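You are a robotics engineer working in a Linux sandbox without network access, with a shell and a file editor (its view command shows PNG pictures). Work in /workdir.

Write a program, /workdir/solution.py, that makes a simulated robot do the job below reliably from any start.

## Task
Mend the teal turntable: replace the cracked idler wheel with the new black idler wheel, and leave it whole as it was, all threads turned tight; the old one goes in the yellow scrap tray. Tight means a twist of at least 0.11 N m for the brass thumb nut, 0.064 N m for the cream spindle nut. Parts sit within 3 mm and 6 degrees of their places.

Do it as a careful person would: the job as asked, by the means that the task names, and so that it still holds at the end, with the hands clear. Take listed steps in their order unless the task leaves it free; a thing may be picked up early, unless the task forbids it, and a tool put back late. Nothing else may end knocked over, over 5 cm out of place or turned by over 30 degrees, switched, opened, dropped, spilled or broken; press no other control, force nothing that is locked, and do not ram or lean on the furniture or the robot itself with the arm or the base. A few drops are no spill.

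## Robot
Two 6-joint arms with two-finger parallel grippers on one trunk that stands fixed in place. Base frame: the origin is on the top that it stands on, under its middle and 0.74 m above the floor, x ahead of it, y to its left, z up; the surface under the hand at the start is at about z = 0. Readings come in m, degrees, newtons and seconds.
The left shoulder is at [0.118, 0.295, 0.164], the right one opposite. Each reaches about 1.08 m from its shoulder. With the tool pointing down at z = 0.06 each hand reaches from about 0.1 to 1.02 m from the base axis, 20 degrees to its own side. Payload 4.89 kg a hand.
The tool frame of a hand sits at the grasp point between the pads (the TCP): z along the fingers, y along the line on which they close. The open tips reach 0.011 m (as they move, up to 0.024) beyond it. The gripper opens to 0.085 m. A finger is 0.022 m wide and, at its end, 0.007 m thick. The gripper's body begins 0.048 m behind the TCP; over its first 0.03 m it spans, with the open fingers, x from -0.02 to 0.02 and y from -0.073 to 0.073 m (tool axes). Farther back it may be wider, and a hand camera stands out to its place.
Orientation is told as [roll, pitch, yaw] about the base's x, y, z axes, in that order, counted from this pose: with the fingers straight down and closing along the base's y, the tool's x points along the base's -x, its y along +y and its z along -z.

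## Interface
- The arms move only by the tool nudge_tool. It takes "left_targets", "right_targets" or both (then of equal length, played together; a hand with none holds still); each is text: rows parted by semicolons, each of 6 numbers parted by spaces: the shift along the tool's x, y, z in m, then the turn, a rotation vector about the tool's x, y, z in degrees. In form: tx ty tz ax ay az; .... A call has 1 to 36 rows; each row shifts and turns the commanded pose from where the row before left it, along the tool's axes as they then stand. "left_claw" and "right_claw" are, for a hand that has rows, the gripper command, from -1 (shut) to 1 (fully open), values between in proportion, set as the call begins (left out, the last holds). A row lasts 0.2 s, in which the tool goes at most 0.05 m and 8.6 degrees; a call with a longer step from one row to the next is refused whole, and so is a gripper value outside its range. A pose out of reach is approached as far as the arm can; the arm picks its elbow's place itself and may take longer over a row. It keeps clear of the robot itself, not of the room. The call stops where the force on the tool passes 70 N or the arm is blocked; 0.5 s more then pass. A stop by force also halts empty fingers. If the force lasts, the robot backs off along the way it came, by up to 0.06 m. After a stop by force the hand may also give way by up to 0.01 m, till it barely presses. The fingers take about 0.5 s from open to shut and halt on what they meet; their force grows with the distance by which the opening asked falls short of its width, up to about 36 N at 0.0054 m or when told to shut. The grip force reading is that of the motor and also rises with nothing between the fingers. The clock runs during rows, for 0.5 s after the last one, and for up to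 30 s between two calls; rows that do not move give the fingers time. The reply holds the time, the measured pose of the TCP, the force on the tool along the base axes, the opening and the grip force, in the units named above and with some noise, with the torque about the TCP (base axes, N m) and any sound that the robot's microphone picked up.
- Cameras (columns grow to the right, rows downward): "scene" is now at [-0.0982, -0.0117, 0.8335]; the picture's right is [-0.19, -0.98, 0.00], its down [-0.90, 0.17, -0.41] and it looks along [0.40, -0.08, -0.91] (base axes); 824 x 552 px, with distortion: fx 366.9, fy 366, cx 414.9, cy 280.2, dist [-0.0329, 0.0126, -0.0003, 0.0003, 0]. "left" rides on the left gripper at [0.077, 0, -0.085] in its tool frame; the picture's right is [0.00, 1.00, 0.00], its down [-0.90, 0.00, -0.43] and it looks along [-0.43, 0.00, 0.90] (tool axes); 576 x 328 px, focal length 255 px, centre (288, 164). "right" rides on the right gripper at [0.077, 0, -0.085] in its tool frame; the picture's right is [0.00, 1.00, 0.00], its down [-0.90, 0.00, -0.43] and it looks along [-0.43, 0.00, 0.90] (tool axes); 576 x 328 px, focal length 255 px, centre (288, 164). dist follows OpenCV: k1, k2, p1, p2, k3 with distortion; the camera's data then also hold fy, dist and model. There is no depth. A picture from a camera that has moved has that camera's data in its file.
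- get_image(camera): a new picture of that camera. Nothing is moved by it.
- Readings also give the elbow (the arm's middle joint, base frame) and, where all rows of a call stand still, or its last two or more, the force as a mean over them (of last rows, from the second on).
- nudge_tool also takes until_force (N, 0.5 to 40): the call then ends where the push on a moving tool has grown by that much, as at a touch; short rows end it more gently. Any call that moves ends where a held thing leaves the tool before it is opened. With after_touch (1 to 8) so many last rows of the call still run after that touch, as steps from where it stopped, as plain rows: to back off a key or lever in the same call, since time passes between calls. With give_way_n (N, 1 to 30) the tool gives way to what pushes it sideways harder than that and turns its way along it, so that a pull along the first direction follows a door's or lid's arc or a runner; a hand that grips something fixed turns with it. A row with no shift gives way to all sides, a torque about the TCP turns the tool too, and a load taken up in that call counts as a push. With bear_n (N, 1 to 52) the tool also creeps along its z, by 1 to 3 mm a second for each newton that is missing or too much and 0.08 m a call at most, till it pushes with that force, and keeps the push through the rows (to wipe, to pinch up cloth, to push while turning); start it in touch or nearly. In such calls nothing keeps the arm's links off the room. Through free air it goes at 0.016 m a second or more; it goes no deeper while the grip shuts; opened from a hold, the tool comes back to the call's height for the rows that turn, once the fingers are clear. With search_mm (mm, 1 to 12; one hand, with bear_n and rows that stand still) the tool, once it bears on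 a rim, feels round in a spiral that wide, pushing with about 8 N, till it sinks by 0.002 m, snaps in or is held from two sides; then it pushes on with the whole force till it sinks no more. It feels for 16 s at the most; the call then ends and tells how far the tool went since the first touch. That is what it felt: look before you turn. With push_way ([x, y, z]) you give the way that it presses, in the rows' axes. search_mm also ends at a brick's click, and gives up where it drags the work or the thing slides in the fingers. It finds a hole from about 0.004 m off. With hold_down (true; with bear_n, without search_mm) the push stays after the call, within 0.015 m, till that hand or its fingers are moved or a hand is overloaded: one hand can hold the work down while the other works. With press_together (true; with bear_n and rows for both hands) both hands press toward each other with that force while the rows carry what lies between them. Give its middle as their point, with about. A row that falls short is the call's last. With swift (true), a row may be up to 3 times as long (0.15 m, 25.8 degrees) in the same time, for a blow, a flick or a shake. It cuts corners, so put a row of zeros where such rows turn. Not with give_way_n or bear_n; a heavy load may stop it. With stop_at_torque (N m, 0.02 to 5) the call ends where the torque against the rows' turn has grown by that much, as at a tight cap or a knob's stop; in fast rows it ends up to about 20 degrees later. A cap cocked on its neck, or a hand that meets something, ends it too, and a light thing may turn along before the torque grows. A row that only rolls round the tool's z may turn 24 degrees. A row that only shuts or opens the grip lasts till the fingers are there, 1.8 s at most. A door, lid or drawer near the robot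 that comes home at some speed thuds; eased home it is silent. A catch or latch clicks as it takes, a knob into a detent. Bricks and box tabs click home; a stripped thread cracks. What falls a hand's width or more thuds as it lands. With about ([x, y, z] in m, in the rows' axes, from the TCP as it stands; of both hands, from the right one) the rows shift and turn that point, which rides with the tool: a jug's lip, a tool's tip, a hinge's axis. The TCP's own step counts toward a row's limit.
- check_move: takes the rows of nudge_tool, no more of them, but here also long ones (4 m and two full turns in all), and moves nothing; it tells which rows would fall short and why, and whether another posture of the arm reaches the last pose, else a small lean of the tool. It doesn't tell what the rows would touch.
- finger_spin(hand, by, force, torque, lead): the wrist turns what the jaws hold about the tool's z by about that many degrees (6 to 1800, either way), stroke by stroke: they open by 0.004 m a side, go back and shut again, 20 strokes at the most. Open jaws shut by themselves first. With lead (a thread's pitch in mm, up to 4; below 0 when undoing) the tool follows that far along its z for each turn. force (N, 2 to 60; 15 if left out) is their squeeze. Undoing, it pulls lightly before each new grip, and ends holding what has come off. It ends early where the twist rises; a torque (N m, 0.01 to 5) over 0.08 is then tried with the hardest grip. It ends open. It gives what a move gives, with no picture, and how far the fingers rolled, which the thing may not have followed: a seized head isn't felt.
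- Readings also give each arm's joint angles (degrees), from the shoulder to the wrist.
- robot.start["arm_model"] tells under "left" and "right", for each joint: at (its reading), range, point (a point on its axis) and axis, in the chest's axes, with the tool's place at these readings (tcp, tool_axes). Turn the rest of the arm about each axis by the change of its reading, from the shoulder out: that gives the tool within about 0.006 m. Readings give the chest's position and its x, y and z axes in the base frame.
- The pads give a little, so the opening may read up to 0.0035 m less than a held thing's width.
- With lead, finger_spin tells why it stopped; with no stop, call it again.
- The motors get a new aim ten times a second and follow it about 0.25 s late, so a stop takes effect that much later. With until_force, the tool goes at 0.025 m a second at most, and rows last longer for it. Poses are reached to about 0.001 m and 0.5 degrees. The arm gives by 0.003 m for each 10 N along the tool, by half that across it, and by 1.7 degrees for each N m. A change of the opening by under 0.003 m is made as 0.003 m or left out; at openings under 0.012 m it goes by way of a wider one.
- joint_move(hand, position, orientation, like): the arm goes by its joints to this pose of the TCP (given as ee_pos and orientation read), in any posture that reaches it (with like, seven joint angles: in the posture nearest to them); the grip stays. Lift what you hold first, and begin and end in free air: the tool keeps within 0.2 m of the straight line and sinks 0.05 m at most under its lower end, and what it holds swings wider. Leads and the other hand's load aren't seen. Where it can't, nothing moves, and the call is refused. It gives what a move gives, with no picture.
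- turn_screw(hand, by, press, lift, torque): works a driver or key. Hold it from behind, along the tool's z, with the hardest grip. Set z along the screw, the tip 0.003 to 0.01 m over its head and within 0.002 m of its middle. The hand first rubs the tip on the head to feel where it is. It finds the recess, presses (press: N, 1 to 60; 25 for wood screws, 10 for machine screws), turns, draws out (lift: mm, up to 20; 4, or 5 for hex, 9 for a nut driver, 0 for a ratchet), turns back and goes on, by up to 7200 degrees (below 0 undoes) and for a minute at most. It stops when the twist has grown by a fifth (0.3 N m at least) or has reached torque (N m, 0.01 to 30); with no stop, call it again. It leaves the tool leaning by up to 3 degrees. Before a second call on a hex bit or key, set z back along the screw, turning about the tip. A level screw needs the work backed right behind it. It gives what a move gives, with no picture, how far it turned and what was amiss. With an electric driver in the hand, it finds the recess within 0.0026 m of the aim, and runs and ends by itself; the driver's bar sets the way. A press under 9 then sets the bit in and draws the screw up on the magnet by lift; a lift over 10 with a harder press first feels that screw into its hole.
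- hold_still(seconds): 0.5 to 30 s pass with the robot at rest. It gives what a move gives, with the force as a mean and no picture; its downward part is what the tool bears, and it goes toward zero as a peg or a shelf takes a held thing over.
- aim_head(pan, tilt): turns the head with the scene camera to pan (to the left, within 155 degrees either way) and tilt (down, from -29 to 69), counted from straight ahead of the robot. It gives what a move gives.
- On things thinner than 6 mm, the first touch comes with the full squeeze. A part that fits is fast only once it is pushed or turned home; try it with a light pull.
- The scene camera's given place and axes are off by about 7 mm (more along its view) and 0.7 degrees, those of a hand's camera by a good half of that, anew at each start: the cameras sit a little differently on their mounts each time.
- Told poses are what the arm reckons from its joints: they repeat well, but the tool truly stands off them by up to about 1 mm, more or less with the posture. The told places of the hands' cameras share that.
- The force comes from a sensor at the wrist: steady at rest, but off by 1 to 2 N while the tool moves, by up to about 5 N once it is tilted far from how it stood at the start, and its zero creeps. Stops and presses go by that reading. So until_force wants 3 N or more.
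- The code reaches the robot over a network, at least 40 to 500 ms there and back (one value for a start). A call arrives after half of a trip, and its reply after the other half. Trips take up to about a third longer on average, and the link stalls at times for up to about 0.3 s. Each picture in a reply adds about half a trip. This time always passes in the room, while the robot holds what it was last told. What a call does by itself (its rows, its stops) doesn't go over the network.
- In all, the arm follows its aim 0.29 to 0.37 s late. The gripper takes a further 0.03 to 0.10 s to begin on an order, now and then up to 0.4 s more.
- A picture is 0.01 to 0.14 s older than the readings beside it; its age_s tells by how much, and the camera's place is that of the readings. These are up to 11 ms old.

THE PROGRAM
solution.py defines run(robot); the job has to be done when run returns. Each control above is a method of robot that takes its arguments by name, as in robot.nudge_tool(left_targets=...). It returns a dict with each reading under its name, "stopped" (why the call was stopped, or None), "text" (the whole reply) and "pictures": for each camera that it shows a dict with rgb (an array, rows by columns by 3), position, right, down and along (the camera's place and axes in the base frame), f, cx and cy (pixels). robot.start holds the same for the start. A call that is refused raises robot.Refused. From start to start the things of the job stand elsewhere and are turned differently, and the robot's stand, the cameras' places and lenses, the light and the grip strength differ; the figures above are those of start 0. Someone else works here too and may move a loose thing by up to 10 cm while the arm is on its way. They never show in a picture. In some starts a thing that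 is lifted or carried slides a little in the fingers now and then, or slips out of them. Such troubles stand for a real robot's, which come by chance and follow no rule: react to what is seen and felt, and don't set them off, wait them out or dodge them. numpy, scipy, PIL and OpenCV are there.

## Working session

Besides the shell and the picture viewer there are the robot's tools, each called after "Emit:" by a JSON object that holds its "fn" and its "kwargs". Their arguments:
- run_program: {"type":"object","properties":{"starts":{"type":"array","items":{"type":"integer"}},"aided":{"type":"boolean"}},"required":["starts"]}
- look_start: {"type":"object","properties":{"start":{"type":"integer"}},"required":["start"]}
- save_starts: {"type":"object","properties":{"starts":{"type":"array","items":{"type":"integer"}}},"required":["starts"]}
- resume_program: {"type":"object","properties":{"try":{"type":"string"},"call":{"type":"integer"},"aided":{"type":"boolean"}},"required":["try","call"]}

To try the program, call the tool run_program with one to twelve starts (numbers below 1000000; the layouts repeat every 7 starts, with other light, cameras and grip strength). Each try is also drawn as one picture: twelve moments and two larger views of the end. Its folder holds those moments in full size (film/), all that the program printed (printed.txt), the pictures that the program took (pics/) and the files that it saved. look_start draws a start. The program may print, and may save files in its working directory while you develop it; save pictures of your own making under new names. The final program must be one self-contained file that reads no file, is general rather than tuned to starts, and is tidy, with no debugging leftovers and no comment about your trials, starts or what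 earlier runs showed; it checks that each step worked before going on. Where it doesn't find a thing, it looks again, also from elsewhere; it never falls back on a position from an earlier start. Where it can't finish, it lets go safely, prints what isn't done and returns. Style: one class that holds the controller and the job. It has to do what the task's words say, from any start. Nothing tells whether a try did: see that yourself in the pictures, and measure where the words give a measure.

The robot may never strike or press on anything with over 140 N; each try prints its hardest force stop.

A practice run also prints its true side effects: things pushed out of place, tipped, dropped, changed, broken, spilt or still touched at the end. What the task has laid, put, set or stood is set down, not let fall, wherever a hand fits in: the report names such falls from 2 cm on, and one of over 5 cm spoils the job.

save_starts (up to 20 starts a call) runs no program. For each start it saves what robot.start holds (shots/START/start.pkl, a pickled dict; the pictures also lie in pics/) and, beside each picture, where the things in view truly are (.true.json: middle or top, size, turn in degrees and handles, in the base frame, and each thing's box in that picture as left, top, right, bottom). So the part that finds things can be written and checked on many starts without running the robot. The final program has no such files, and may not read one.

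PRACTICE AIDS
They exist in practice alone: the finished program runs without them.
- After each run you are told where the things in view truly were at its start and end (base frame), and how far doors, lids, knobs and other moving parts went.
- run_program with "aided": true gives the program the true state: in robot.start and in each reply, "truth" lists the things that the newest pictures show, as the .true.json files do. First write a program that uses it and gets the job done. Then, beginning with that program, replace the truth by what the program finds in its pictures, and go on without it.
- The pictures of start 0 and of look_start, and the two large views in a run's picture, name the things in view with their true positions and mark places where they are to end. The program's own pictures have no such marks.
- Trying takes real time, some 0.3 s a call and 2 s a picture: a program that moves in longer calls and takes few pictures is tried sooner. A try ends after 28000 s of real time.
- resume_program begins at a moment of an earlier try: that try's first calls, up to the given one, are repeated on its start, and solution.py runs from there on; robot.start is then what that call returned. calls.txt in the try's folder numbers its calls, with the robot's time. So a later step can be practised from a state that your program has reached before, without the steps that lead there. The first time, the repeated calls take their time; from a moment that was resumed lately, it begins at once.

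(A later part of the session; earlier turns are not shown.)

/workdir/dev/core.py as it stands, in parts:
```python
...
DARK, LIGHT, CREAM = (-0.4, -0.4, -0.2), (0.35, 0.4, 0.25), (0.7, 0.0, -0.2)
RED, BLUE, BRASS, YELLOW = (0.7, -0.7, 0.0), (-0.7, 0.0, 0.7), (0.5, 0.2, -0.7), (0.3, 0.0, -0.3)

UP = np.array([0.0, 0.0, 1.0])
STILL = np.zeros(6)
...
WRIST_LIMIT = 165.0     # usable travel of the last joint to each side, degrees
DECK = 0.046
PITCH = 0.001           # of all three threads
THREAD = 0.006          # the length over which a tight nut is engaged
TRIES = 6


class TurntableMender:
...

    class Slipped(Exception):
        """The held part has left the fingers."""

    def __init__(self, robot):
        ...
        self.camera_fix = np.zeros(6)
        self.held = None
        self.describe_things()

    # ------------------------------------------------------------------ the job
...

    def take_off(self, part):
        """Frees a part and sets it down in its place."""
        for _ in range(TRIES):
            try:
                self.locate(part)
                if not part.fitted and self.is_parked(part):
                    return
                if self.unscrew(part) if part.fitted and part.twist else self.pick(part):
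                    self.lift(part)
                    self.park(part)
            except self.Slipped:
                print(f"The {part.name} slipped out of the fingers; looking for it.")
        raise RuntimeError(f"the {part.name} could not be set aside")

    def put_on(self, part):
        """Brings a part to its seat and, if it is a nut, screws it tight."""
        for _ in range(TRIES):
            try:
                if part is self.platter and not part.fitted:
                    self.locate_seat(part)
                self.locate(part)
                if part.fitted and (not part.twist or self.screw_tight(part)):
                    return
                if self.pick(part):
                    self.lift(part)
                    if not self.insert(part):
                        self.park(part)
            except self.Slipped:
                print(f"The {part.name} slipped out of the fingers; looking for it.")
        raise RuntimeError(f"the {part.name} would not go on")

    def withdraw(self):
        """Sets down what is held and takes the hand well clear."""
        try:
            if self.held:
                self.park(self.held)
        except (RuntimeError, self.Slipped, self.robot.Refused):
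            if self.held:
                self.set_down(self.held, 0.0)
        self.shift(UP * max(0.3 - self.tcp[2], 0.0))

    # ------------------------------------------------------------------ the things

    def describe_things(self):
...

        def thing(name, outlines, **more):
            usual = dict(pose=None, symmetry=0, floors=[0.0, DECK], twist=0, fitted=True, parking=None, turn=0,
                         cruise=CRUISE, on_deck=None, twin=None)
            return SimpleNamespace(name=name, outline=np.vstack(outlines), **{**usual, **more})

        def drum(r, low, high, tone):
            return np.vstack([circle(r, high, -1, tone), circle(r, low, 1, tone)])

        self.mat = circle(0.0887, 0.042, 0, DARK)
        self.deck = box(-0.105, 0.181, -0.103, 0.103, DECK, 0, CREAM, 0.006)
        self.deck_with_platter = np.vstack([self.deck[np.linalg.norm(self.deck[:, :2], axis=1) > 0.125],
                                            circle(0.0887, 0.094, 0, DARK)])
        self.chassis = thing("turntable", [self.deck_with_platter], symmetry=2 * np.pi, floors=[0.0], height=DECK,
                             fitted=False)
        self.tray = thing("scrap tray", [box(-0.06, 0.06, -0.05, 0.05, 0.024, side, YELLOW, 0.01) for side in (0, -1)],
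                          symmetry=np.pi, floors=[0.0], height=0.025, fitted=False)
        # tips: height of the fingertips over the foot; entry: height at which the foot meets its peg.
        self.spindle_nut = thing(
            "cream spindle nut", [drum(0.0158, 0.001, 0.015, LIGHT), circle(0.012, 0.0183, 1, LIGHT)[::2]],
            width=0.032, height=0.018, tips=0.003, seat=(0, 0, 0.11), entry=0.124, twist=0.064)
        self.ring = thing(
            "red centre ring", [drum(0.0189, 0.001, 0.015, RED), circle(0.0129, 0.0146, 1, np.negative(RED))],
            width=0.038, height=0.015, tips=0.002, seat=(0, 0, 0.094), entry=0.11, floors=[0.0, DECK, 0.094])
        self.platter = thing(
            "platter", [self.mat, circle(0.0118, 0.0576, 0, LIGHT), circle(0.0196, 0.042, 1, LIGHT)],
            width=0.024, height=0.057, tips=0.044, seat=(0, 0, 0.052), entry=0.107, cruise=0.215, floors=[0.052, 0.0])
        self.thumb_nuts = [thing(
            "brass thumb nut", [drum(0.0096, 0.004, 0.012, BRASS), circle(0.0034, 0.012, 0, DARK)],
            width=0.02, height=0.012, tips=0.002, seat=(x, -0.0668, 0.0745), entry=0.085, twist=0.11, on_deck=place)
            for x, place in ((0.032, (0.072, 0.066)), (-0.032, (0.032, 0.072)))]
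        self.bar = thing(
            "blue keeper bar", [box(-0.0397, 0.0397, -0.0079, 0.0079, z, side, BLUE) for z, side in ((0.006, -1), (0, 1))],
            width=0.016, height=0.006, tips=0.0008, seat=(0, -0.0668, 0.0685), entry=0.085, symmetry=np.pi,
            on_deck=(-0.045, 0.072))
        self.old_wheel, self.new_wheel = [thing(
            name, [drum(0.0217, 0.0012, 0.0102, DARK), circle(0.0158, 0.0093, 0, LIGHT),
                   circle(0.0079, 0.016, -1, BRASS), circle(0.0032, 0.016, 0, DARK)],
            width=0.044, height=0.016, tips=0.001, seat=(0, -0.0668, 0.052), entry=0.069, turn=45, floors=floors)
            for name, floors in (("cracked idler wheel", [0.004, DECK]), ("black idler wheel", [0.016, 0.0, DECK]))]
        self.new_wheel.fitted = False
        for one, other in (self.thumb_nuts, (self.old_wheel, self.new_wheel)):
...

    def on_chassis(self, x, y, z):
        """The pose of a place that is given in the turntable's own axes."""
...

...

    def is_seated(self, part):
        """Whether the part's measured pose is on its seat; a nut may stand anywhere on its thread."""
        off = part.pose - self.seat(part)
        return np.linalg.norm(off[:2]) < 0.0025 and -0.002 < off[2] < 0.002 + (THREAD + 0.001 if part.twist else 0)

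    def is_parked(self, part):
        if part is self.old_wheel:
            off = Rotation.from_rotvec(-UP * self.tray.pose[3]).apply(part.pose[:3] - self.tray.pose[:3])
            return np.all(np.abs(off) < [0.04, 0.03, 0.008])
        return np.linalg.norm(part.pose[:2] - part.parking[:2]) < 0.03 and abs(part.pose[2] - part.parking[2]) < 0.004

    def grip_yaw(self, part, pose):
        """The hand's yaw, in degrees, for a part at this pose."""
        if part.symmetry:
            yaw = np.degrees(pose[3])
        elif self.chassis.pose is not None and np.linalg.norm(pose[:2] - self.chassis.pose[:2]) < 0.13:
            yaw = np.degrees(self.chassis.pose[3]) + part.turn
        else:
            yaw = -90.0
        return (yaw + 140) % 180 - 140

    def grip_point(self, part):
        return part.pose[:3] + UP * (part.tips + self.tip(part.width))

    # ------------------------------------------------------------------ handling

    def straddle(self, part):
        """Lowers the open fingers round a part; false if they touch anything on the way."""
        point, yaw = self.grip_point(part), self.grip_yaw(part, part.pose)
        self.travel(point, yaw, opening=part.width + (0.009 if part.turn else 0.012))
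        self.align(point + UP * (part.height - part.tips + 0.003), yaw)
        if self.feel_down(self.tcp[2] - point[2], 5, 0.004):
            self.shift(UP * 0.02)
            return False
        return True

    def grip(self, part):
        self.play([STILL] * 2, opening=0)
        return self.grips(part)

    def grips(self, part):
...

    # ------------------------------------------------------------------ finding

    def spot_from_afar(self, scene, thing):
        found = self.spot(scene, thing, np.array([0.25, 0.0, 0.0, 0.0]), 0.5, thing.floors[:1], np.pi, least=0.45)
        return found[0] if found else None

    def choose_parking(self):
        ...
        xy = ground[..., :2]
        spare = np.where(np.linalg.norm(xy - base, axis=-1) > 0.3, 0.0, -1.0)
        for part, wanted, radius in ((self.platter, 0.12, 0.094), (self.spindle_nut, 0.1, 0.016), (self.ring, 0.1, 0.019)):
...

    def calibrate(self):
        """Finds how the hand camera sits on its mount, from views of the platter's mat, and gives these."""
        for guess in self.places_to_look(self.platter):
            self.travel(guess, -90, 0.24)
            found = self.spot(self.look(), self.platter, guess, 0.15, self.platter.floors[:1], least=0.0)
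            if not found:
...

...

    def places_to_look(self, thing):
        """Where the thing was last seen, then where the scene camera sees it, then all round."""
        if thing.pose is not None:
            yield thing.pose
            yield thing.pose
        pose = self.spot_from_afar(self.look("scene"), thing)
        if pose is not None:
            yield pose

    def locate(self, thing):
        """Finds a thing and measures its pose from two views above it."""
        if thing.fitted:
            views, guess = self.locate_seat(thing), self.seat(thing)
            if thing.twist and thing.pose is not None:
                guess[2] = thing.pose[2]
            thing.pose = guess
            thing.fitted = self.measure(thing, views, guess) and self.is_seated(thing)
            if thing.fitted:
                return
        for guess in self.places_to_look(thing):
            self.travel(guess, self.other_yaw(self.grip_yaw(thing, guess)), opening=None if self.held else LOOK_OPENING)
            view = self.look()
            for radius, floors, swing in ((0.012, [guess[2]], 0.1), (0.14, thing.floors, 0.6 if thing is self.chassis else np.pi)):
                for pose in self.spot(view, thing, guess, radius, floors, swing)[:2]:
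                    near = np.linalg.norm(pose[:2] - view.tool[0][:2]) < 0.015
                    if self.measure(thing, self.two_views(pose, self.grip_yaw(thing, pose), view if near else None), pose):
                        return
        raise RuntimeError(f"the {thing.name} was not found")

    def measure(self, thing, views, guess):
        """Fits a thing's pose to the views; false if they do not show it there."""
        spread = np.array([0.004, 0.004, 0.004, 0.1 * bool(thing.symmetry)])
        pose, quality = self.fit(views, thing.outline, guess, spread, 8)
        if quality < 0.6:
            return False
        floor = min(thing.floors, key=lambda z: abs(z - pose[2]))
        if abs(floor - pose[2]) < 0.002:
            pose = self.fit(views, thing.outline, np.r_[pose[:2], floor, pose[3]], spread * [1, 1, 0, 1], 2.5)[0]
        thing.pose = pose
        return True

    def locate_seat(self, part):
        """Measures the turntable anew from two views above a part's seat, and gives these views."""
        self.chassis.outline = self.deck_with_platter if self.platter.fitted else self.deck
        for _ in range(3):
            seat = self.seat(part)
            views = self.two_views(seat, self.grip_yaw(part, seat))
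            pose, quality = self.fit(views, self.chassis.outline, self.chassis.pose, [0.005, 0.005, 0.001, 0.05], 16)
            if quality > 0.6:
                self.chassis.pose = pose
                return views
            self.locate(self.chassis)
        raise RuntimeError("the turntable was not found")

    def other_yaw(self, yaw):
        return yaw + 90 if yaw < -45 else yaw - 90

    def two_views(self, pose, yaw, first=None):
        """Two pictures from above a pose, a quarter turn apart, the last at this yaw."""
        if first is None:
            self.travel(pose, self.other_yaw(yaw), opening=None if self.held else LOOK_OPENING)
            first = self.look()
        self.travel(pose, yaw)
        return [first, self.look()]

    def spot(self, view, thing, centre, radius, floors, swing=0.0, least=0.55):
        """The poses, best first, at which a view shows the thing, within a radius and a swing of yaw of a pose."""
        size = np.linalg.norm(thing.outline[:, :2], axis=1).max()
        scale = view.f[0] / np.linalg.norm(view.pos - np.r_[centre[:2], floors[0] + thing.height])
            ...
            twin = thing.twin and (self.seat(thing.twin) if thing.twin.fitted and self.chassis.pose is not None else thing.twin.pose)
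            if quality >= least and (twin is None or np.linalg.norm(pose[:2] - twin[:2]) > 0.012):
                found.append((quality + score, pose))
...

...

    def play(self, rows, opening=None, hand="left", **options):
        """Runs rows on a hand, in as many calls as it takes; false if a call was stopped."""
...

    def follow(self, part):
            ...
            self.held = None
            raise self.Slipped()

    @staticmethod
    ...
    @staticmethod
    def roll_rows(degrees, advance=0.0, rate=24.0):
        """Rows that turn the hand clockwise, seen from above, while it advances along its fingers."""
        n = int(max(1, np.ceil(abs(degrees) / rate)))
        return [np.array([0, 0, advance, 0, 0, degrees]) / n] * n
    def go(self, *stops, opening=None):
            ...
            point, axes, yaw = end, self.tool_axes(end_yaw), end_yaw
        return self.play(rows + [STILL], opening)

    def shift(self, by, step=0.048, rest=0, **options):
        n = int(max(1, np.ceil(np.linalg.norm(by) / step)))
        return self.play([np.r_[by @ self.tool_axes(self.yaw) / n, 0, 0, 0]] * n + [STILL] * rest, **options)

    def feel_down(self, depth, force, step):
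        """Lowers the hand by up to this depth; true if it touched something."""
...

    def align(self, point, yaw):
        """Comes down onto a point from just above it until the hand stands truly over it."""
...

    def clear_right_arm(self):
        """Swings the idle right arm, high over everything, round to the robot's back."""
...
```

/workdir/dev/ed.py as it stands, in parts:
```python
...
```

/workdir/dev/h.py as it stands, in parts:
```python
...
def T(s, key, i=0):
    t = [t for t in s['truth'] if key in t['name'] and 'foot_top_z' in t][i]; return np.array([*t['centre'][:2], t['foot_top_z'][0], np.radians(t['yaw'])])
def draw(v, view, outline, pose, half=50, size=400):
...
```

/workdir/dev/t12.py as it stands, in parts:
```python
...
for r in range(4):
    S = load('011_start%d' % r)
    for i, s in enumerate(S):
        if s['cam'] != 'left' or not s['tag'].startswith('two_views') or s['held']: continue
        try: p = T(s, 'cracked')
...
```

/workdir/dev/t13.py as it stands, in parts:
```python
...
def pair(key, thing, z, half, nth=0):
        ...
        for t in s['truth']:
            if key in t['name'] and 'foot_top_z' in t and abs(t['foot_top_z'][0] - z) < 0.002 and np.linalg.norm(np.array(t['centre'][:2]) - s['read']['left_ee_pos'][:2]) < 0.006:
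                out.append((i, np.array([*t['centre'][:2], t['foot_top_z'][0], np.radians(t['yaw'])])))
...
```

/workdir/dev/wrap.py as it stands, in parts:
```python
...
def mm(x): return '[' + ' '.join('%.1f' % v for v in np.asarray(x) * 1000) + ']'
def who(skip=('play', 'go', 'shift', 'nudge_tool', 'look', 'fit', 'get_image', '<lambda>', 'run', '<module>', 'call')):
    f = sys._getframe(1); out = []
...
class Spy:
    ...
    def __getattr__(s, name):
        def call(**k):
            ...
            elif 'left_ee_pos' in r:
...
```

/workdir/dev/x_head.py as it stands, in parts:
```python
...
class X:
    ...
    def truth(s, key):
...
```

View /workdir/v/a.png

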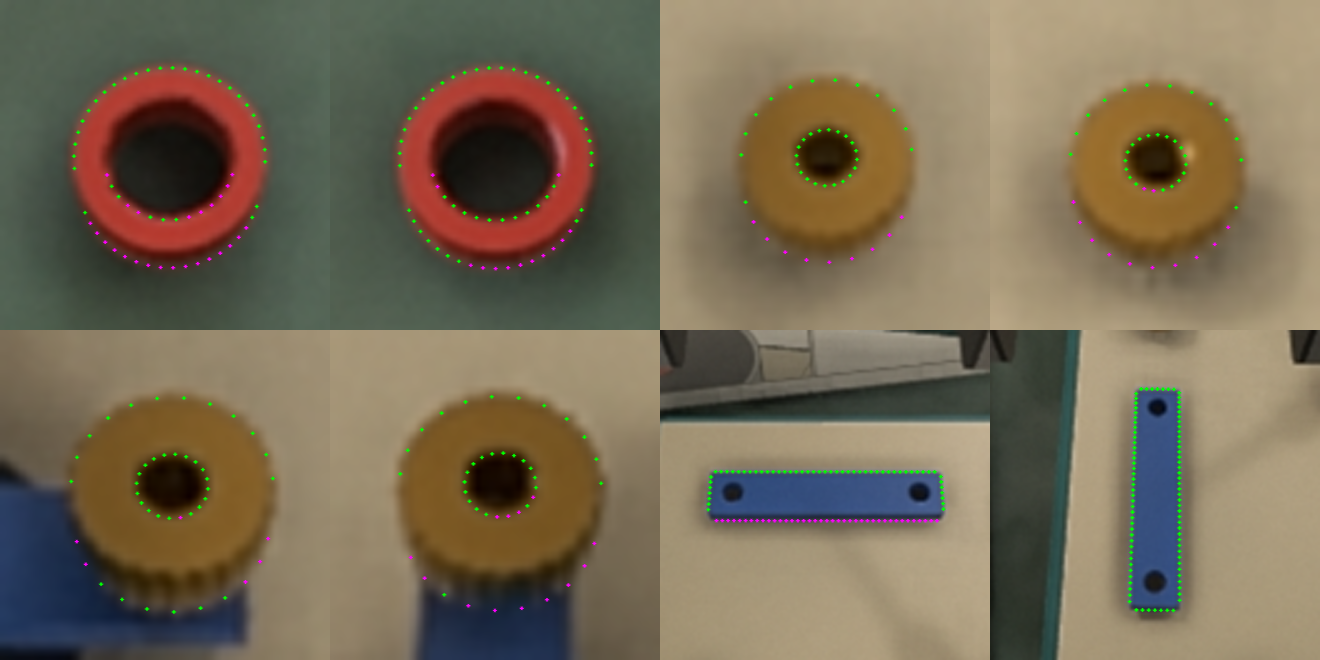

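```bash
cd /workdir/dev && cat > t14.py <<'E'
from h import *
m = M(); c, box = m.circle, m.box
def drum(r, low, high, tone): return np.vstack([c(r, high, -1, tone), c(r, low, 1, tone)])
N = np.negative
var = {
 'ring': dict(old=m.ring.outline, top=np.vstack([c(0.0189, 0.015, 0, RED), c(0.0129, 0.0146, 0, N(RED))]), top2=np.vstack([c(0.0187, 0.015, 0, RED), c(0.0125, 0.015, 0, N(RED))]), top3=np.vstack([c(0.0187, 0.015, 0, RED), c(0.0129, 0.015, 1, N(RED))])),
 'thumb': dict(old=m.thumb_nuts[0].outline, top=np.vstack([c(0.0096, 0.012, 0, BRASS), c(0.0034, 0.012, 0, DARK)]), top2=np.vstack([c(0.0094, 0.012, 0, BRASS), c(0.0033, 0.012, 0, DARK)]), top3=np.vstack([c(0.0096, 0.012, -1, BRASS), c(0.0093, 0.012, 1, (0.5, 0.3, -0.3)), c(0.0033, 0.012, 0, DARK)])),
 'keeper': dict(old=m.bar.outline, top=box(-0.0397, 0.0397, -0.0079, 0.0079, 0.006, 0, BLUE), top2=np.vstack([box(-0.0397, 0.0397, -0.0079, 0.0079, 0.006, -1, BLUE), box(-0.0397, 0.0397, -0.0079, 0.0079, 0.006, 1, (-0.2, 0.3, 0.7))]))}
res = {}
for run in ['010_start%d' % k for k in range(7)] + ['011_start%d' % k for k in range(3)]:
    S = load(run)
    for i, s in enumerate(S[:-1]):
        b = S[i + 1]
        if s['cam'] != 'left' or b['cam'] != 'left' or s['held'] or b['held'] or not b['tag'].startswith('two_views') or abs(s['read']['left_orientation'][2] - b['read']['left_orientation'][2]) < 60: continue
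        if np.linalg.norm(np.subtract(s['read']['left_ee_pos'], b['read']['left_ee_pos'])) > 0.01: continue
        for t in b['truth']:
            for key in var:
                if key in t['name'] and 'foot_top_z' in t and np.linalg.norm(np.array(t['centre'][:2]) - b['read']['left_ee_pos'][:2]) < 0.006:
                    p = np.array([*t['centre'][:2], t['foot_top_z'][0], np.radians(t['yaw'])]); views = [V(m, s), V(m, b)]
                    for k, o in var[key].items():
                        p2, q = m.fit(views, o, p + [0.001, -0.001, 0.001, 0], [.004, .004, .004, 0.1 * (key == 'keeper')], 8)
                        res.setdefault((key, round(p[2], 2), k), []).append(np.r_[q, 1000 * np.linalg.norm((p2 - p)[:2]), 1000 * (p2 - p)[2]])
    for s in S: s['pic'].pop('rgb', None)
for k in sorted(res):
    a = np.array(res[k]); print(k, len(a), 'q min %.2f mean %.2f  xy rms %.2f  z mean %.2f sd %.2f' % (a[:, 0].min(), a[:, 0].mean(), np.sqrt(np.mean(a[:, 1] ** 2)), a[:, 2].mean(), a[:, 2].std()))
E
python3 t14.py
```

```text
('keeper', np.float64(0.05), 'old') 5 q min 0.75 mean 0.78  xy rms 0.59  z mean 0.24 sd 0.32
('keeper', np.float64(0.05), 'top') 5 q min 0.75 mean 0.78  xy rms 0.62  z mean 0.19 sd 0.30
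('keeper', np.float64(0.05), 'top2') 5 q min 1.00 mean 1.00  xy rms 0.63  z mean 0.25 sd 0.29
('keeper', np.float64(0.07), 'old') 5 q min 0.96 mean 0.97  xy rms 0.69  z mean 0.08 sd 0.14
('keeper', np.float64(0.07), 'top') 5 q min 0.73 mean 0.76  xy rms 0.71  z mean -0.16 sd 0.11
('keeper', np.float64(0.07), 'top2') 5 q min 0.96 mean 0.98  xy rms 0.69  z mean -0.04 sd 0.11
('ring', np.float64(0.0), 'old') 11 q min 0.68 mean 0.78  xy rms 0.58  z mean 0.87 sd 0.25
('ring', np.float64(0.0), 'top') 11 q min 0.78 mean 0.82  xy rms 0.59  z mean 0.69 sd 0.28
('ring', np.float64(0.0), 'top2') 11 q min 0.77 mean 0.84  xy rms 0.57  z mean 1.38 sd 0.33
('ring', np.float64(0.0), 'top3') 11 q min 0.70 mean 0.77  xy rms 0.58  z mean 1.56 sd 0.23
('ring', np.float64(0.09), 'old') 36 q min 0.40 mean 0.60  xy rms 0.58  z mean 0.98 sd 0.50
('ring', np.float64(0.09), 'top') 36 q min 0.17 mean 0.43  xy rms 0.70  z mean -2.16 sd 1.90
('ring', np.float64(0.09), 'top2') 36 q min 0.18 mean 0.38  xy rms 0.86  z mean -2.68 sd 2.46
('ring', np.float64(0.09), 'top3') 36 q min 0.18 mean 0.43  xy rms 0.80  z mean -2.01 sd 1.99
('thumb', np.float64(0.05), 'old') 9 q min 0.69 mean 0.77  xy rms 0.47  z mean -0.58 sd 0.38
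('thumb', np.float64(0.05), 'top') 9 q min 0.83 mean 0.86  xy rms 0.46  z mean -0.66 sd 0.32
('thumb', np.float64(0.05), 'top2') 9 q min 0.81 mean 0.84  xy rms 0.45  z mean -0.16 sd 0.30
('thumb', np.float64(0.05), 'top3') 9 q min 0.97 mean 0.99  xy rms 0.49  z mean -0.42 sd 0.36
('thumb', np.float64(0.07), 'old') 6 q min 0.81 mean 0.87  xy rms 0.53  z mean 0.32 sd 0.21
('thumb', np.float64(0.07), 'top') 6 q min 0.86 mean 0.94  xy rms 0.53  z mean 0.29 sd 0.21
('thumb', np.float64(0.07), 'top2') 6 q min 0.86 mean 0.93  xy rms 0.58  z mean 0.52 sd 0.25
('thumb', np.float64(0.07), 'top3') 6 q min 0.99 mean 0.99  xy rms 0.52  z mean 0.34 sd 0.17
('thumb', np.float64(0.08), 'old') 3 q min 0.76 mean 0.83  xy rms 0.55  z mean 0.10 sd 0.28
('thumb', np.float64(0.08), 'top') 3 q min 0.90 mean 0.93  xy rms 0.48  z mean 0.04 sd 0.33
('thumb', np.float64(0.08), 'top2') 3 q min 0.93 mean 0.94  xy rms 0.50  z mean 0.46 sd 0.36
('thumb', np.float64(0.08), 'top3') 3 q min 0.98 mean 0.98  xy rms 0.51  z mean 0.22 sd 0.29
```

```bash
cd /workdir/dev && python3 - <<'E'
s = open('t14.py').read()
a = s.index('var = {'); b = s.index('res = {}')
s = s[:a] + '''def lit(t): return np.add(t, (0.1, 0.25, 0.1))
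def face(r, z, tone, r2=None): return np.vstack([c(r, z, -1, tone), c(r2 or r, z, 1, lit(tone))])
BR, ST = (0.9, -1.3, 0), (-0.9, 0.6, 0.7)
var = {
 'ring': dict(old=m.ring.outline, a=np.vstack([face(0.0189, 0.015, RED, 0.0186), c(0.0129, 0.0146, 1, N(RED))]), b=np.vstack([face(0.0189, 0.015, RED, 0.0186), c(0.0126, 0.015, 0, N(RED))]), c=np.vstack([face(0.0189, 0.015, RED), c(0.0126, 0.015, 1, N(RED))]), d=np.vstack([face(0.0189, 0.015, RED), c(0.0123, 0.015, 0, N(RED))])),
 'thumb': dict(a=np.vstack([face(0.0096, 0.012, BRASS, 0.0093), c(0.0033, 0.012, 0, DARK)]), b=np.vstack([face(0.0095, 0.012, BRASS), c(0.0033, 0.012, 0, DARK)])),
 'keeper': dict(a=np.vstack([box(-0.0397, 0.0397, -0.0079, 0.0079, 0.006, -1, BLUE), box(-0.0397, 0.0397, -0.0079, 0.0079, 0.006, 1, lit(BLUE))]), top2=np.vstack([box(-0.0397, 0.0397, -0.0079, 0.0079, 0.006, -1, BLUE), box(-0.0397, 0.0397, -0.0079, 0.0079, 0.006, 1, (-0.2, 0.3, 0.7))])),
 'cracked': dict(a=np.vstack([drum(0.0217, 0.0012, 0.0102, BR), c(0.0158, 0.0093, 0, ST), c(0.0079, 0.016, -1, BRASS)]), b=np.vstack([face(0.0217, 0.0102, BR), c(0.0158, 0.0093, 0, ST), face(0.0079, 0.016, BRASS)]),
   c=np.vstack([face(0.0217, 0.0102, BR), c(0.0158, 0.01, 0, ST), face(0.0079, 0.016, BRASS)]), d=np.vstack([c(0.0217, 0.0102, -1, BR), c(0.0158, 0.0093, 0, ST), face(0.0079, 0.016, BRASS)])),
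 'black': dict(old=m.new_wheel.outline, a=np.vstack([drum(0.0217, 0.0012, 0.0102, DARK), c(0.0158, 0.0093, 0, LIGHT), face(0.0079, 0.016, BRASS)]))}
''' + s[b:]
s = s.replace("for key in var:\n                if", "for key in var:\n                if not (key == 'ring' and any('spindle nut' in u['name'] and u['foot_top_z'][0] > 0.1 for u in b['truth'])) and not (key in ('cracked', 'black') and any('keeper' in u['name'] and u['foot_top_z'][0] > 0.06 for u in b['truth']) and t['foot_top_z'][0] > .05) and")
s = s.replace("range(3)]", "range(4)]").replace("print(k,", "print(k[0], k[1], k[2],")
open('t14.py', 'w').write(s)
E
python3 t14.py
```

```text
Traceback (most recent call last):
  File "/workdir/dev/t14.py", line 24, in <module>
    if not (key == 'ring' and any('spindle nut' in u['name'] and u['foot_top_z'][0] > 0.1 for u in b['truth'])) and not (key in ('cracked', 'black') and any('keeper' in u['name'] and u['foot_top_z'][0] > 0.06 for u in b['truth']) and t['foot_top_z'][0] > .05) and key in t['name'] and 'foot_top_z' in t and np.linalg.norm(np.array(t['centre'][:2]) - b['read']['left_ee_pos'][:2]) < 0.006:
                                                                                                                                                                                                                                          ~^^^^^^^^^^^^^^
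KeyError: 'foot_top_z'
```

```bash
cd /workdir/dev && sed -i "s/ and t\['foot_top_z'\]\[0\] > .05)/ and t.get('foot_top_z', [0])[0] > .05)/" t14.py && python3 t14.py
```

```text
black 0.02 a 2 q min 0.99 mean 0.99  xy rms 0.66  z mean -0.12 sd 0.44
black 0.02 old 2 q min 1.00 mean 1.00  xy rms 0.67  z mean -0.21 sd 0.45
black 0.05 a 3 q min 0.91 mean 0.93  xy rms 0.54  z mean -0.14 sd 0.07
black 0.05 old 3 q min 0.83 mean 0.85  xy rms 0.54  z mean -0.16 sd 0.09
cracked 0.0 a 3 q min 0.81 mean 0.86  xy rms 0.53  z mean -0.72 sd 0.12
cracked 0.0 b 3 q min 0.81 mean 0.85  xy rms 0.54  z mean -0.52 sd 0.09
cracked 0.0 c 3 q min 0.80 mean 0.84  xy rms 0.55  z mean -0.88 sd 0.19
cracked 0.0 d 3 q min 0.79 mean 0.85  xy rms 0.55  z mean -0.63 sd 0.11
cracked 0.05 a 4 q min 0.71 mean 0.84  xy rms 0.65  z mean -0.34 sd 0.20
cracked 0.05 b 4 q min 0.79 mean 0.84  xy rms 0.63  z mean -0.16 sd 0.20
cracked 0.05 c 4 q min 0.75 mean 0.80  xy rms 0.68  z mean -0.12 sd 0.19
cracked 0.05 d 4 q min 0.76 mean 0.85  xy rms 0.60  z mean -0.18 sd 0.18
keeper 0.05 a 7 q min 1.00 mean 1.00  xy rms 0.64  z mean 0.18 sd 0.34
keeper 0.05 top2 7 q min 1.00 mean 1.00  xy rms 0.63  z mean 0.27 sd 0.34
keeper 0.07 a 7 q min 0.90 mean 0.94  xy rms 0.63  z mean -0.11 sd 0.14
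keeper 0.07 top2 7 q min 0.96 mean 0.98  xy rms 0.63  z mean -0.01 sd 0.11
ring 0.0 a 12 q min 0.84 mean 0.91  xy rms 0.59  z mean 0.72 sd 0.40
ring 0.0 b 12 q min 0.93 mean 0.97  xy rms 0.57  z mean 0.62 sd 0.45
ring 0.0 c 12 q min 0.98 mean 0.99  xy rms 0.57  z mean 0.83 sd 0.43
ring 0.0 d 12 q min 0.97 mean 0.99  xy rms 0.58  z mean 0.68 sd 0.41
ring 0.0 old 12 q min 0.68 mean 0.80  xy rms 0.60  z mean 0.78 sd 0.39
ring 0.09 a 12 q min 0.91 mean 0.96  xy rms 0.52  z mean 0.39 sd 0.34
ring 0.09 b 12 q min 0.89 mean 0.95  xy rms 0.54  z mean 0.37 sd 0.33
ring 0.09 c 12 q min 0.90 mean 0.96  xy rms 0.52  z mean 0.39 sd 0.34
ring 0.09 d 12 q min 0.74 mean 0.81  xy rms 0.52  z mean 0.46 sd 0.36
ring 0.09 old 12 q min 0.90 mean 0.96  xy rms 0.56  z mean 0.46 sd 0.38
thumb 0.05 a 12 q min 0.96 mean 0.99  xy rms 0.45  z mean -0.43 sd 0.34
thumb 0.05 b 12 q min 0.98 mean 0.99  xy rms 0.45  z mean -0.18 sd 0.31
thumb 0.07 a 8 q min 0.99 mean 0.99  xy rms 0.47  z mean 0.28 sd 0.18
thumb 0.07 b 8 q min 0.98 mean 0.99  xy rms 0.45  z mean 0.46 sd 0.15
thumb 0.08 a 4 q min 0.95 mean 0.98  xy rms 0.48  z mean 0.29 sd 0.30
thumb 0.08 b 4 q min 0.95 mean 0.97  xy rms 0.47  z mean 0.52 sd 0.27
```

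```bash
cd /workdir/dev && cp core.py core_011.py && cat > p1.py <<'E'
from ed import Ed
e = Ed()
e.rep('''RED, BLUE, BRASS, YELLOW = (0.7, -0.7, 0.0), (-0.7, 0.0, 0.7), (0.5, 0.2, -0.7), (0.3, 0.0, -0.3)
''', '''RED, BLUE, BRASS, YELLOW = (0.7, -0.7, 0.0), (-0.7, 0.0, 0.7), (0.5, 0.2, -0.7), (0.3, 0.0, -0.3)
BROWN, STEEL = (0.9, -1.3, 0.0), (-0.9, 0.6, 0.7)
''')
e.rep('TRIES = 6\n', 'TRIES = 10\n')
e.rep('''    class Slipped(Exception):
        """The held part has left the fingers."""
''', '''    class Mishap(RuntimeError):
        """Something went wrong that calls for another look and another try."""
''')
e.rep('''        self.held = None
        self.describe_things()''', '''        self.held = None
        self.mishaps = 0
        self.describe_things()''')
e.between('    def take_off(self, part):', '    # ------------------------------------------------------------------ the things', '''    def take_off(self, part):
        """Frees a part and sets it down in its place, until it is seen to lie there."""
        for _ in range(TRIES):
            try:
                if not self.held:
                    self.locate(part)
                    if self.is_parked(part):
                        return
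                    self.take(part)
                self.park(part)
            except self.Mishap as mishap:
                self.recover(mishap)
        raise RuntimeError(f"the {part.name} could not be set aside")

    def put_on(self, part):
        """Brings a part to its seat and, if it is a nut, screws it tight, until it is seen to be home."""
        for _ in range(TRIES):
            try:
                if self.held:
                    self.insert(part)
                    continue
                self.locate(part)
                if self.is_home(part):
                    return
                if part.fitted and not part.tight:
                    self.screw_tight(part)
                else:
                    self.take(part)
            except self.Mishap as mishap:
                self.recover(mishap)
        raise RuntimeError(f"the {part.name} would not go on")

    def recover(self, mishap):
        print(f"Trying again: {mishap}.")
        self.mishaps += 1
        try:
            self.rise(self.held.cruise if self.held else CRUISE)
        except self.Mishap as further:
            print(f"Then {further}.")

    def withdraw(self):
        """Sets down what is held and takes the hand well clear."""
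        for way_out in (self.park, self.set_down):
            try:
                if self.held:
                    way_out(self.held)
            except (RuntimeError, self.robot.Refused) as trouble:
                print(f"While letting go, {trouble}.")
        self.rise(0.3)

''')
e.between('        def thing(name, outlines, **more):', '    def on_chassis(', '''        def thing(name, outlines, **more):
            usual = dict(pose=None, symmetry=0, seat=None, fitted=False, twist=0, tight=False, parking=None,
                         on_deck=None, turn=0, cruise=CRUISE, twin=None)
            return SimpleNamespace(name=name, outline=np.vstack(outlines), **{**usual, **more})

        def drum(r, low, high, tone):
            return np.vstack([circle(r, high, -1, tone), circle(r, low, 1, tone)])

        def face(shape, *measures, tone):
            """A top face, whose near edge stands out against the part's own shaded wall."""
            return np.vstack([shape(*measures, -1, tone), shape(*measures, 1, np.add(tone, (0.1, 0.25, 0.1)))])

        self.mat = circle(0.0887, 0.042, 0, DARK)
        self.deck = box(-0.105, 0.181, -0.103, 0.103, DECK, 0, CREAM, 0.006)
        self.deck_with_platter = np.vstack([self.deck[np.linalg.norm(self.deck[:, :2], axis=1) > 0.125],
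                                            circle(0.0887, 0.094, 0, DARK)])
        self.chassis = thing("turntable", [self.deck_with_platter], symmetry=2 * np.pi, floors=[0.0], height=DECK)
        self.tray = thing("scrap tray", [box(-0.06, 0.06, -0.05, 0.05, 0.024, side, YELLOW, 0.01) for side in (0, -1)],
                          symmetry=np.pi, floors=[0.0], height=0.025)
        # tips: height of the fingertips over the foot; entry: height at which the foot meets its peg;
        # floors: heights at which the foot may rest; turn: degrees by which the grip avoids the neighbours.
        self.spindle_nut = thing(
            "cream spindle nut", [drum(0.0158, 0.001, 0.015, LIGHT), circle(0.012, 0.0183, 1, LIGHT)[::2]],
            width=0.032, height=0.018, tips=0.003, seat=(0, 0, 0.11), entry=0.124, twist=0.064,
            floors=[0.0, DECK, 0.094, 0.116])
        self.ring = thing(
            "red centre ring", [face(circle, 0.0189, 0.015, tone=RED), circle(0.0126, 0.015, 1, np.negative(RED))],
            width=0.038, height=0.015, tips=0.002, seat=(0, 0, 0.094), entry=0.11, floors=[0.0, DECK, 0.094])
        self.platter = thing(
            "platter", [self.mat, circle(0.0118, 0.0576, 0, LIGHT), circle(0.0196, 0.042, 1, LIGHT)],
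            width=0.024, height=0.057, tips=0.044, seat=(0, 0, 0.052), entry=0.107, cruise=0.215, floors=[0.052, 0.0])
        self.thumb_nuts = [thing(
            "brass thumb nut", [face(circle, 0.0095, 0.012, tone=BRASS), circle(0.0033, 0.012, 0, DARK)],
            width=0.02, height=0.012, tips=0.002, seat=(x, -0.0668, 0.0745), entry=0.085, twist=0.11, on_deck=place,
            floors=[DECK, 0.0, 0.062, 0.08]) for x, place in ((0.032, (0.072, 0.066)), (-0.032, (0.032, 0.072)))]
        self.bar = thing(
            "blue keeper bar", [face(box, -0.0397, 0.0397, -0.0079, 0.0079, 0.006, tone=BLUE)],
            width=0.016, height=0.006, tips=0.0008, seat=(0, -0.0668, 0.0685), entry=0.085, symmetry=np.pi,
            on_deck=(-0.045, 0.072), floors=[DECK, 0.0, 0.0685])
        self.old_wheel, self.new_wheel = [thing(
            name, [tyre, circle(0.0158, 0.0093, 0, disc), face(circle, 0.0079, 0.016, tone=BRASS)],
            width=0.044, height=0.016, tips=0.001, seat=(0, -0.0668, 0.052), entry=0.069, turn=45, floors=floors)
            for name, tyre, disc, floors in (
                ("cracked idler wheel", face(circle, 0.0217, 0.0102, tone=BROWN), STEEL, [0.004, 0.0, DECK, 0.052]),
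                ("black idler wheel", drum(0.0217, 0.0012, 0.0102, DARK), LIGHT, [0.016, 0.0, DECK, 0.052]))]
        for part in (self.spindle_nut, self.ring, self.platter, *self.thumb_nuts, self.bar, self.old_wheel):
            part.fitted = True
        for one, other in (self.thumb_nuts, (self.old_wheel, self.new_wheel)):
            one.twin, other.twin = other, one

''')
e.between('    def is_seated(self, part):', '    # ------------------------------------------------------------------ finding', '''    def is_seated(self, part):
        """Whether the part's measured pose is on its seat; a nut may stand anywhere on its thread."""
        off = part.pose - self.seat(part)
        square = not part.symmetry or abs(np.sin(off[3])) < 0.06
        return square and np.linalg.norm(off[:2]) < 0.0025 and -0.002 < off[2] < (THREAD + 0.003 if part.twist else 0.002)

    def is_home(self, part):
        return part.fitted and (not part.twist or part.tight and part.pose[2] < part.seat[2] + 0.0025)

    def is_parked(self, part):
        if part.fitted or part.parking is None:
            return False
        if part is self.old_wheel:
            self.locate(self.tray)
            off = Rotation.from_rotvec(-UP * self.tray.pose[3]).apply(part.pose[:3] - self.tray.pose[:3])
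            return np.all(np.abs(off) < [0.04, 0.03, 0.008])
        return np.linalg.norm(part.pose[:2] - part.parking[:2]) < 0.02 and abs(part.pose[2] - part.parking[2]) < 0.004

    def grip_yaw(self, part, pose):
        """The hand's yaw, in degrees, for a part at this pose; round loose parts get another one after a mishap."""
        on_deck = self.chassis.pose is not None and np.linalg.norm(pose[:2] - self.chassis.pose[:2]) < 0.13
        yaw = np.degrees(pose[3]) if part.symmetry else np.degrees(self.chassis.pose[3]) + part.turn if on_deck else -90.0
        if not part.symmetry and not self.held and self.mishaps > 1 and np.linalg.norm((pose - self.seat(part))[:2]) > 0.005:
            yaw += (0, 90, 45, 135)[(self.mishaps - 1) % 4]
        yaw = (yaw + 140) % 180 - 140
        return yaw if self.wrist_can(yaw, pose) else yaw + 180

    def grip_point(self, part):
        return part.pose[:3] + UP * (part.tips + self.tip(part.width))

    # ------------------------------------------------------------------ handling

    def take(self, part):
        """Gets a part into the hand and up to the carrying height."""
        self.straddle(part)
        if part.fitted and part.twist:
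            self.unscrew(part)
        else:
            self.grip(part)
        self.held = part
        self.lift(part)

    def straddle(self, part):
        """Lowers the open fingers round a part."""
        point, yaw = self.grip_point(part), self.grip_yaw(part, part.pose)
        self.travel(point, yaw, opening=part.width + (0.009 if part.turn else 0.012))
        self.approach(point + UP * (part.height - part.tips + 0.003), yaw)
        if self.feel_down(self.tcp[2] - point[2], 5, 0.004):
            raise self.Mishap(f"the fingers touched something before they were round the {part.name}")

    def grip(self, part):
        """Shuts the fingers on a part and notes where it is in the hand."""
        self.play([STILL] * 2, opening=0)
        if not self.grips(part):
            self.release(part)
            raise self.Mishap(f"the fingers missed the {part.name}")
        part.offset = (part.pose[:3] - self.tcp) @ self.axes * [1, 0, 1]

    def grips(self, part):
        return -0.004 < self.reading["left_opening"] - part.width < 0.002 and self.reading["left_grip_force"] > 8

    def release(self, part):
        self.held = None
        self.play([STILL] * 2, opening=part.width + 0.009)
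        self.shift(UP * (part.height - part.tips + 0.004), step=0.01)

    def lift(self, part):
        """Draws the held part gently off what it sits on and up to the carrying height."""
        on_peg = np.linalg.norm(part.pose[:2] - self.seat(part)[:2]) < 0.01
        start = self.tcp[2]
        part.fitted = part.tight = False
        if not self.shift(UP * max(part.entry - part.pose[2] + 0.003 if on_peg else 0.0, 0.012), 0.003, until_force=10):
            self.feel_down(max(self.tcp[2] - start, 0.001), 4, 0.002)
            self.release(part)
            raise self.Mishap(f"the {part.name} is held fast")
        self.rise(part.cruise)

    def check_hold(self, part):
        """Looks whether the part has slid in the fingers and allows for it; false if it hangs askew."""
        view = self.look()
        view.discs = []
        pose, quality = self.fit([view], part.outline, np.r_[part.pose, 0, 0], [0.0005, 0.0005, 0.005, 0, 0.1, 0.1], 16)
        if quality > 0.5 and np.linalg.norm(pose[:3] - part.pose[:3]) > 0.0012:
            part.offset = (pose[:3] - self.tcp) @ self.axes * [1, 0, 1]
            self.follow(part)
        return quality < 0.5 or np.linalg.norm(pose[4:]) < np.radians(5)

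    def hand_for(self, part, point, yaw):
        """Where the TCP has to be for the held part's foot to be at a point."""
        return point[:3] - self.tool_axes(yaw) @ part.offset

    def park(self, part):
        """Sets the held part down in its place on the table, on the deck or in the tray."""
        if part is self.old_wheel:
            self.locate(self.tray)
            part.parking = self.tray.pose + [0, 0, 0.004, 0]
        elif part.on_deck:
            part.parking = self.on_chassis(*part.on_deck, DECK)
        elif part.parking is None:
            part.parking = self.ring.parking + [0, 0.07, 0, 0]
        self.travel(part.parking, self.grip_yaw(part, part.parking), part.cruise)
        self.check_hold(part)
        self.set_down(part, part.parking[2])

    def set_down(self, part, floor=None):
        """Lowers the held part until it rests, on this floor if one is given, and lets go of it."""
        gap = part.pose[2] - (floor or 0.0)
        if not self.feel_down(max(gap - 0.01, 0.001), 5, 0.005):
            self.feel_down(0.018, 3, 0.002)
        if floor is not None and part.pose[2] > floor + 0.009:
            raise self.Mishap(f"something lies where the {part.name} is to go")
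        self.release(part)

    def insert(self, part):
        """Lowers the held part onto its peg and lets go of it there; if it does not go on, sets it aside again."""
        for _ in range(2):
            if part is not self.platter:
                self.locate_seat(part)
            seat = self.seat(part)
            home, yaw = seat[2] + (THREAD if part.twist else 0), self.grip_yaw(part, seat)
            if part is self.platter:
                self.travel(seat, yaw, part.cruise)
            if not self.check_hold(part):
                break
            self.approach(self.hand_for(part, np.r_[seat[:2], part.entry + 0.004], yaw), yaw)
            self.feel_down(part.pose[2] - home + 0.005, 6, 0.003 if part is self.platter else 0.0015)
            if part.pose[2] > home + 0.002:
                self.play([STILL] * 2, bear_n=8, search_mm=3)
            if part.pose[2] < home + 0.002:
                part.fitted = True
                return self.release(part)
            self.lift(part)
        self.park(part)
        self.locate_seat(part)

    # ------------------------------------------------------------------ threads

    def regrip(self, nut, wrist):
        """Opens, winds the wrist back to this angle and grips the nut at its present height."""
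        for rows in ([STILL] + self.roll_rows(self.wrist - wrist), []):
            rise = self.grip_point(nut)[2] - self.tcp[2]
            if rows or abs(rise) > 0.0015:
                self.play(rows + [np.array([0, 0, -rise if abs(rise) > 0.001 else 0, 0, 0, 0])], opening=nut.width + 0.008)
        self.grip(nut)

    def turn_nut(self, nut, degrees, **options):
        """Turns the gripped nut clockwise (below 0: undoes it), following the thread; gives the turn made."""
        before = self.wrist
        degrees = np.clip(degrees, before - WRIST_LIMIT, before + WRIST_LIMIT)
        self.play(self.roll_rows(degrees, PITCH * degrees / 360), **options)
        turned = before - self.wrist
        nut.pose[2] = np.clip(nut.pose[2] - PITCH * turned / 360, nut.seat[2], nut.seat[2] + THREAD)
        return turned

    def comes_off(self, nut):
        """Pulls lightly at the gripped nut and tells whether it follows."""
        before = self.tcp[2]
        return self.shift(UP * 0.005, 0.0007, until_force=5) and self.tcp[2] > before + 0.002

    def unscrew(self, nut):
        for _ in range(14):
            self.regrip(nut, -WRIST_LIMIT)
            self.turn_nut(nut, -2 * WRIST_LIMIT)
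            if nut.pose[2] > nut.seat[2] + THREAD - 0.0003 and self.comes_off(nut):
                return self.follow(nut)
        self.release(nut)
        raise RuntimeError(f"the {nut.name} does not come off")

    def screw_tight(self, nut):
        """Screws down a nut that sits on its stud; if its thread does not catch, lifts it off again."""
        self.straddle(nut)
        turned, caught = 0.0, False
        for stroke in range(14):
            self.regrip(nut, WRIST_LIMIT)
            turned += self.turn_nut(nut, 2 * WRIST_LIMIT, **({"stop_at_torque": 0.07} if stroke else {"bear_n": 4}))
            if self.reading["stopped"] and self.tighten(nut):
                nut.tight = True
                break
            if turned > 600 and not caught:
                if self.comes_off(nut):
                    self.held = nut
                    return self.lift(nut)
                caught = True
        self.release(nut)

    def tighten(self, nut):
        """Turns the gripped nut on in small steps; true once its twist is well above what is asked."""
        if self.wrist < 70 - WRIST_LIMIT:
            self.regrip(nut, 0)
        twists = []
        while len(twists) < 4 or len(twists) < 14 and max(twists) > 0.05:
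            self.turn_nut(nut, 5)
            twists.append(self.reading["left_torque"][2])
            if sum(twist > 1.35 * nut.twist for twist in twists) == 3:
                return True
        return False

''')
e.rep('''            try:
                step()
''', '''            try:
                self.mishaps = 0
                step()
''')
e.rep('np.linalg.norm(xy - base, axis=-1) > 0.3, 0.0, -1.0)', 'np.linalg.norm(xy - base, axis=-1) > 0.32, 0.0, -1.0)')
e.rep('''        for guess in self.places_to_look(self.platter):
            self.travel(guess, -90, 0.24)
''', '''        for guess, yaw, _ in self.places_to_look(self.platter):
            self.travel(guess, yaw, 0.24)
''')
e.between('    def places_to_look(self, thing):', '    def measure(self, thing, views, guess):', '''    def places_to_look(self, thing):
        """Poses, with a yaw and a height for the hand: where the thing was last seen, where the scene
        camera sees it, and then all over the bench."""
        if thing.pose is not None:
            last, yaw = thing.pose.copy(), self.grip_yaw(thing, thing.pose)
            yield last, self.other_yaw(yaw, last), CRUISE
            yield last, yaw, CRUISE
            yield last, 60.0, 0.25
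        pose = self.spot_from_afar(self.look("scene"), thing)
        if pose is not None:
            yield pose, self.grip_yaw(thing, pose), 0.25
        for x, y in ((0.2, 0.05), (0.33, 0.3), (0.36, 0.5), (0.2, -0.2), (0.05, -0.28)):
            for yaw in (-60.0, 60.0):
                yield np.array([x, y, 0, 0 if thing.pose is None else thing.pose[3]]), yaw, 0.3

    def locate(self, thing):
        """Finds a thing and measures its pose from two views above it."""
        if thing.fitted:
            views, guess = self.locate_seat(thing), self.seat(thing)
            if thing.twist and thing.pose is not None:
                guess[2] = thing.pose[2]
            thing.pose = guess
            thing.fitted = self.measure(thing, views, guess) and self.is_seated(thing)
            if thing.fitted:
                return
        for guess, yaw, height in self.places_to_look(thing):
            if not self.can_reach(guess):
                continue
            self.travel(guess, yaw, height, None if self.held else LOOK_OPENING)
            view = self.look()
            wide = 0.6 if thing is self.chassis else np.pi
            for radius, floors, swing in ((0.012, [guess[2]], 0.1), (0.85 * height, thing.floors, wide)):
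                for pose in filter(self.can_reach, self.spot(view, thing, guess, radius, floors, swing)[:2]):
                    if self.measure(thing, self.two_views(pose, self.grip_yaw(thing, pose), view), pose):
                        thing.fitted = thing.seat is not None and self.is_seated(thing)
                        return
        raise RuntimeError(f"the {thing.name} was not found")

''')
e.between('    def locate_seat(self, part):', '    def spot(self, view', '''    def locate_seat(self, part):
        """Measures the turntable anew from two views above a part's seat, and gives these views."""
        self.chassis.outline = self.deck_with_platter if self.platter.fitted else self.deck
        for least in (0.8, 0.65, 0.65):
            seat = self.seat(part)
            views = self.two_views(seat, self.grip_yaw(part, seat))
            pose, quality = self.fit(views, self.chassis.outline, self.chassis.pose, [0.005, 0.005, 0.001, 0.05], 16)
            if quality > least:
                self.chassis.pose = pose
                return views
            self.locate(self.chassis)
        raise RuntimeError("the turntable was not found")

    def other_yaw(self, yaw, point):
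        """A yaw a quarter turn from this one."""
        return yaw - 90 if yaw > -45 and self.wrist_can(yaw - 90, point) else yaw + 90

    def two_views(self, pose, yaw, first=None):
        """Two pictures from above a pose, a quarter turn apart, the last at this yaw; `first` is the
        picture just taken, which serves if it is from the right place."""
        if first is None or np.linalg.norm(self.tcp - np.r_[pose[:2], CRUISE]) > 0.015 or abs(self.yaw - yaw) < 60:
            self.travel(pose, self.other_yaw(yaw, pose), opening=None if self.held else LOOK_OPENING)
            first = self.look()
        self.travel(pose, yaw)
        return [first, self.look()]

''')
e.rep('np.linalg.norm(pose[:2] - twin[:2]) > 0.012)', 'np.linalg.norm(pose[:2] - twin[:2]) > 0.7 * thing.width)')
e.rep('''            raise self.Slipped()
''', '''            raise self.Mishap(f"the {part.name} slipped out of the fingers")
''')
e.rep('''    def play(self, rows,''', '''    def can_reach(self, point):
        """Whether the left hand gets over a point, clear of the robot's own column."""
        return 0.2 < np.linalg.norm(point[:2] - self.arm_base("left")) < 0.9 and np.linalg.norm(point[:2]) > 0.1

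    def wrist_can(self, yaw, point):
        """Whether the last joint reaches this yaw over a point, given how the arm is swung there."""
        out = point[:2] - self.arm_base("left")
        swing = np.degrees(np.arctan2(out[1], out[0]) + np.arcsin(min(ARM_OFFSET / np.linalg.norm(out), 1.0)))
        return abs(yaw - swing) < WRIST_LIMIT - 5

    def play(self, rows,''')
e.rep('DECK = 0.046\n', 'ARM_OFFSET = 0.135      # of the hand from the plane through the arm\'s first axis\nDECK = 0.046\n')
e.rep('''        return self.play(rows + [STILL], opening)
''', '''        self.play(rows + [STILL], opening)
        if np.linalg.norm(self.tcp - point) > 0.006 or abs(self.yaw - yaw) > 4:
            raise self.Mishap("the hand did not get to its place")
''')
e.rep('''    def feel_down(self''', '''    def rise(self, height):
        self.shift(UP * max(height - self.tcp[2], 0.0), rest=1)

    def feel_down(self''')
e.between('    def align(self, point, yaw):', '    def clear_right_arm(', '''    def approach(self, point, yaw):
        """Feels down to just above a point, then comes onto it until the hand stands truly over it."""
        if self.tcp[2] > point[2] + 0.008 and self.feel_down(self.tcp[2] - point[2] - 0.004, 6, 0.005):
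            raise self.Mishap("something is in the way of the hand")
        for _ in range(4):
            self.go((point + UP * 0.004, yaw), (point, yaw))
            if np.linalg.norm((self.tcp - point)[:2]) < 0.00035 and abs(self.yaw - yaw) < 0.45:
                return

''')
e.rep('''    def roll_rows(degrees, advance=0.0, rate=24.0):''', '''    def roll_rows(degrees, advance=0.0):''')
e.rep('np.ceil(abs(degrees) / rate)', 'np.ceil(abs(degrees) / 24)')
e.save()
E
python3 p1.py && python3 -c "
from h import *
m=M(); print(m.wrist_can(-90, np.array([.272,.5086])), m.wrist_can(-110, np.array([.272,.5086])))" && grep -n "Slipped\|align" core.py; cat core.py wrap.py > ../solution.py
```

```text
True False
```

```bash
cd /workdir/dev && cat > p2.py <<'E'
from ed import Ed
e = Ed()
e.between('''        for rows in ([STILL] + self.roll_rows(self.wrist - wrist), []):''', '        self.grip(nut)', '''        self.play([STILL] + self.roll_rows(self.wrist - wrist), opening=nut.width + 0.008)
        rise = self.grip_point(nut)[2] - self.tcp[2]
        if abs(rise) > 0.0013:
            self.shift(UP * rise)
''')
e.rep('''        elif part.parking is None:
            part.parking = self.ring.parking + [0, 0.07, 0, 0]
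''', '')
e.rep('entry=0.069, turn=45, floors=floors)', 'entry=0.069, turn=45, floors=floors,\n            on_deck=(-0.07, 0.0))')
e.rep('''        for guess, yaw, _ in self.places_to_look(self.platter):
            self.travel(guess, yaw, 0.24)
''', '''        for guess, yaw, height in self.places_to_look(self.platter):
            self.travel(guess, yaw, max(height, 0.24))
''')
e.rep('''        if pose is not None:
            yield pose, self.grip_yaw(thing, pose), 0.25''', '''        if pose is not None:
            yield pose, self.grip_yaw(thing, pose), 0.25''')
e.rep('''        return found[0] if found else None''', '''        return next(filter(self.can_reach, found), None)''')
e.rep('''            if not self.can_reach(guess):
                continue
''', '')
e.save()
s = open('wrap.py').read()
s = s.replace("def who(skip=('play',", "def who(skip=('feel_down', 'play',")
s = s.replace("extra = [l for l", "extra = [l[:70] for l")
open('wrap.py', 'w').write(s)
E
python3 p2.py && python3 -c "
from h import *
m=M()" && cat core.py wrap.py > ../solution.py
```

```text
(no output)
```

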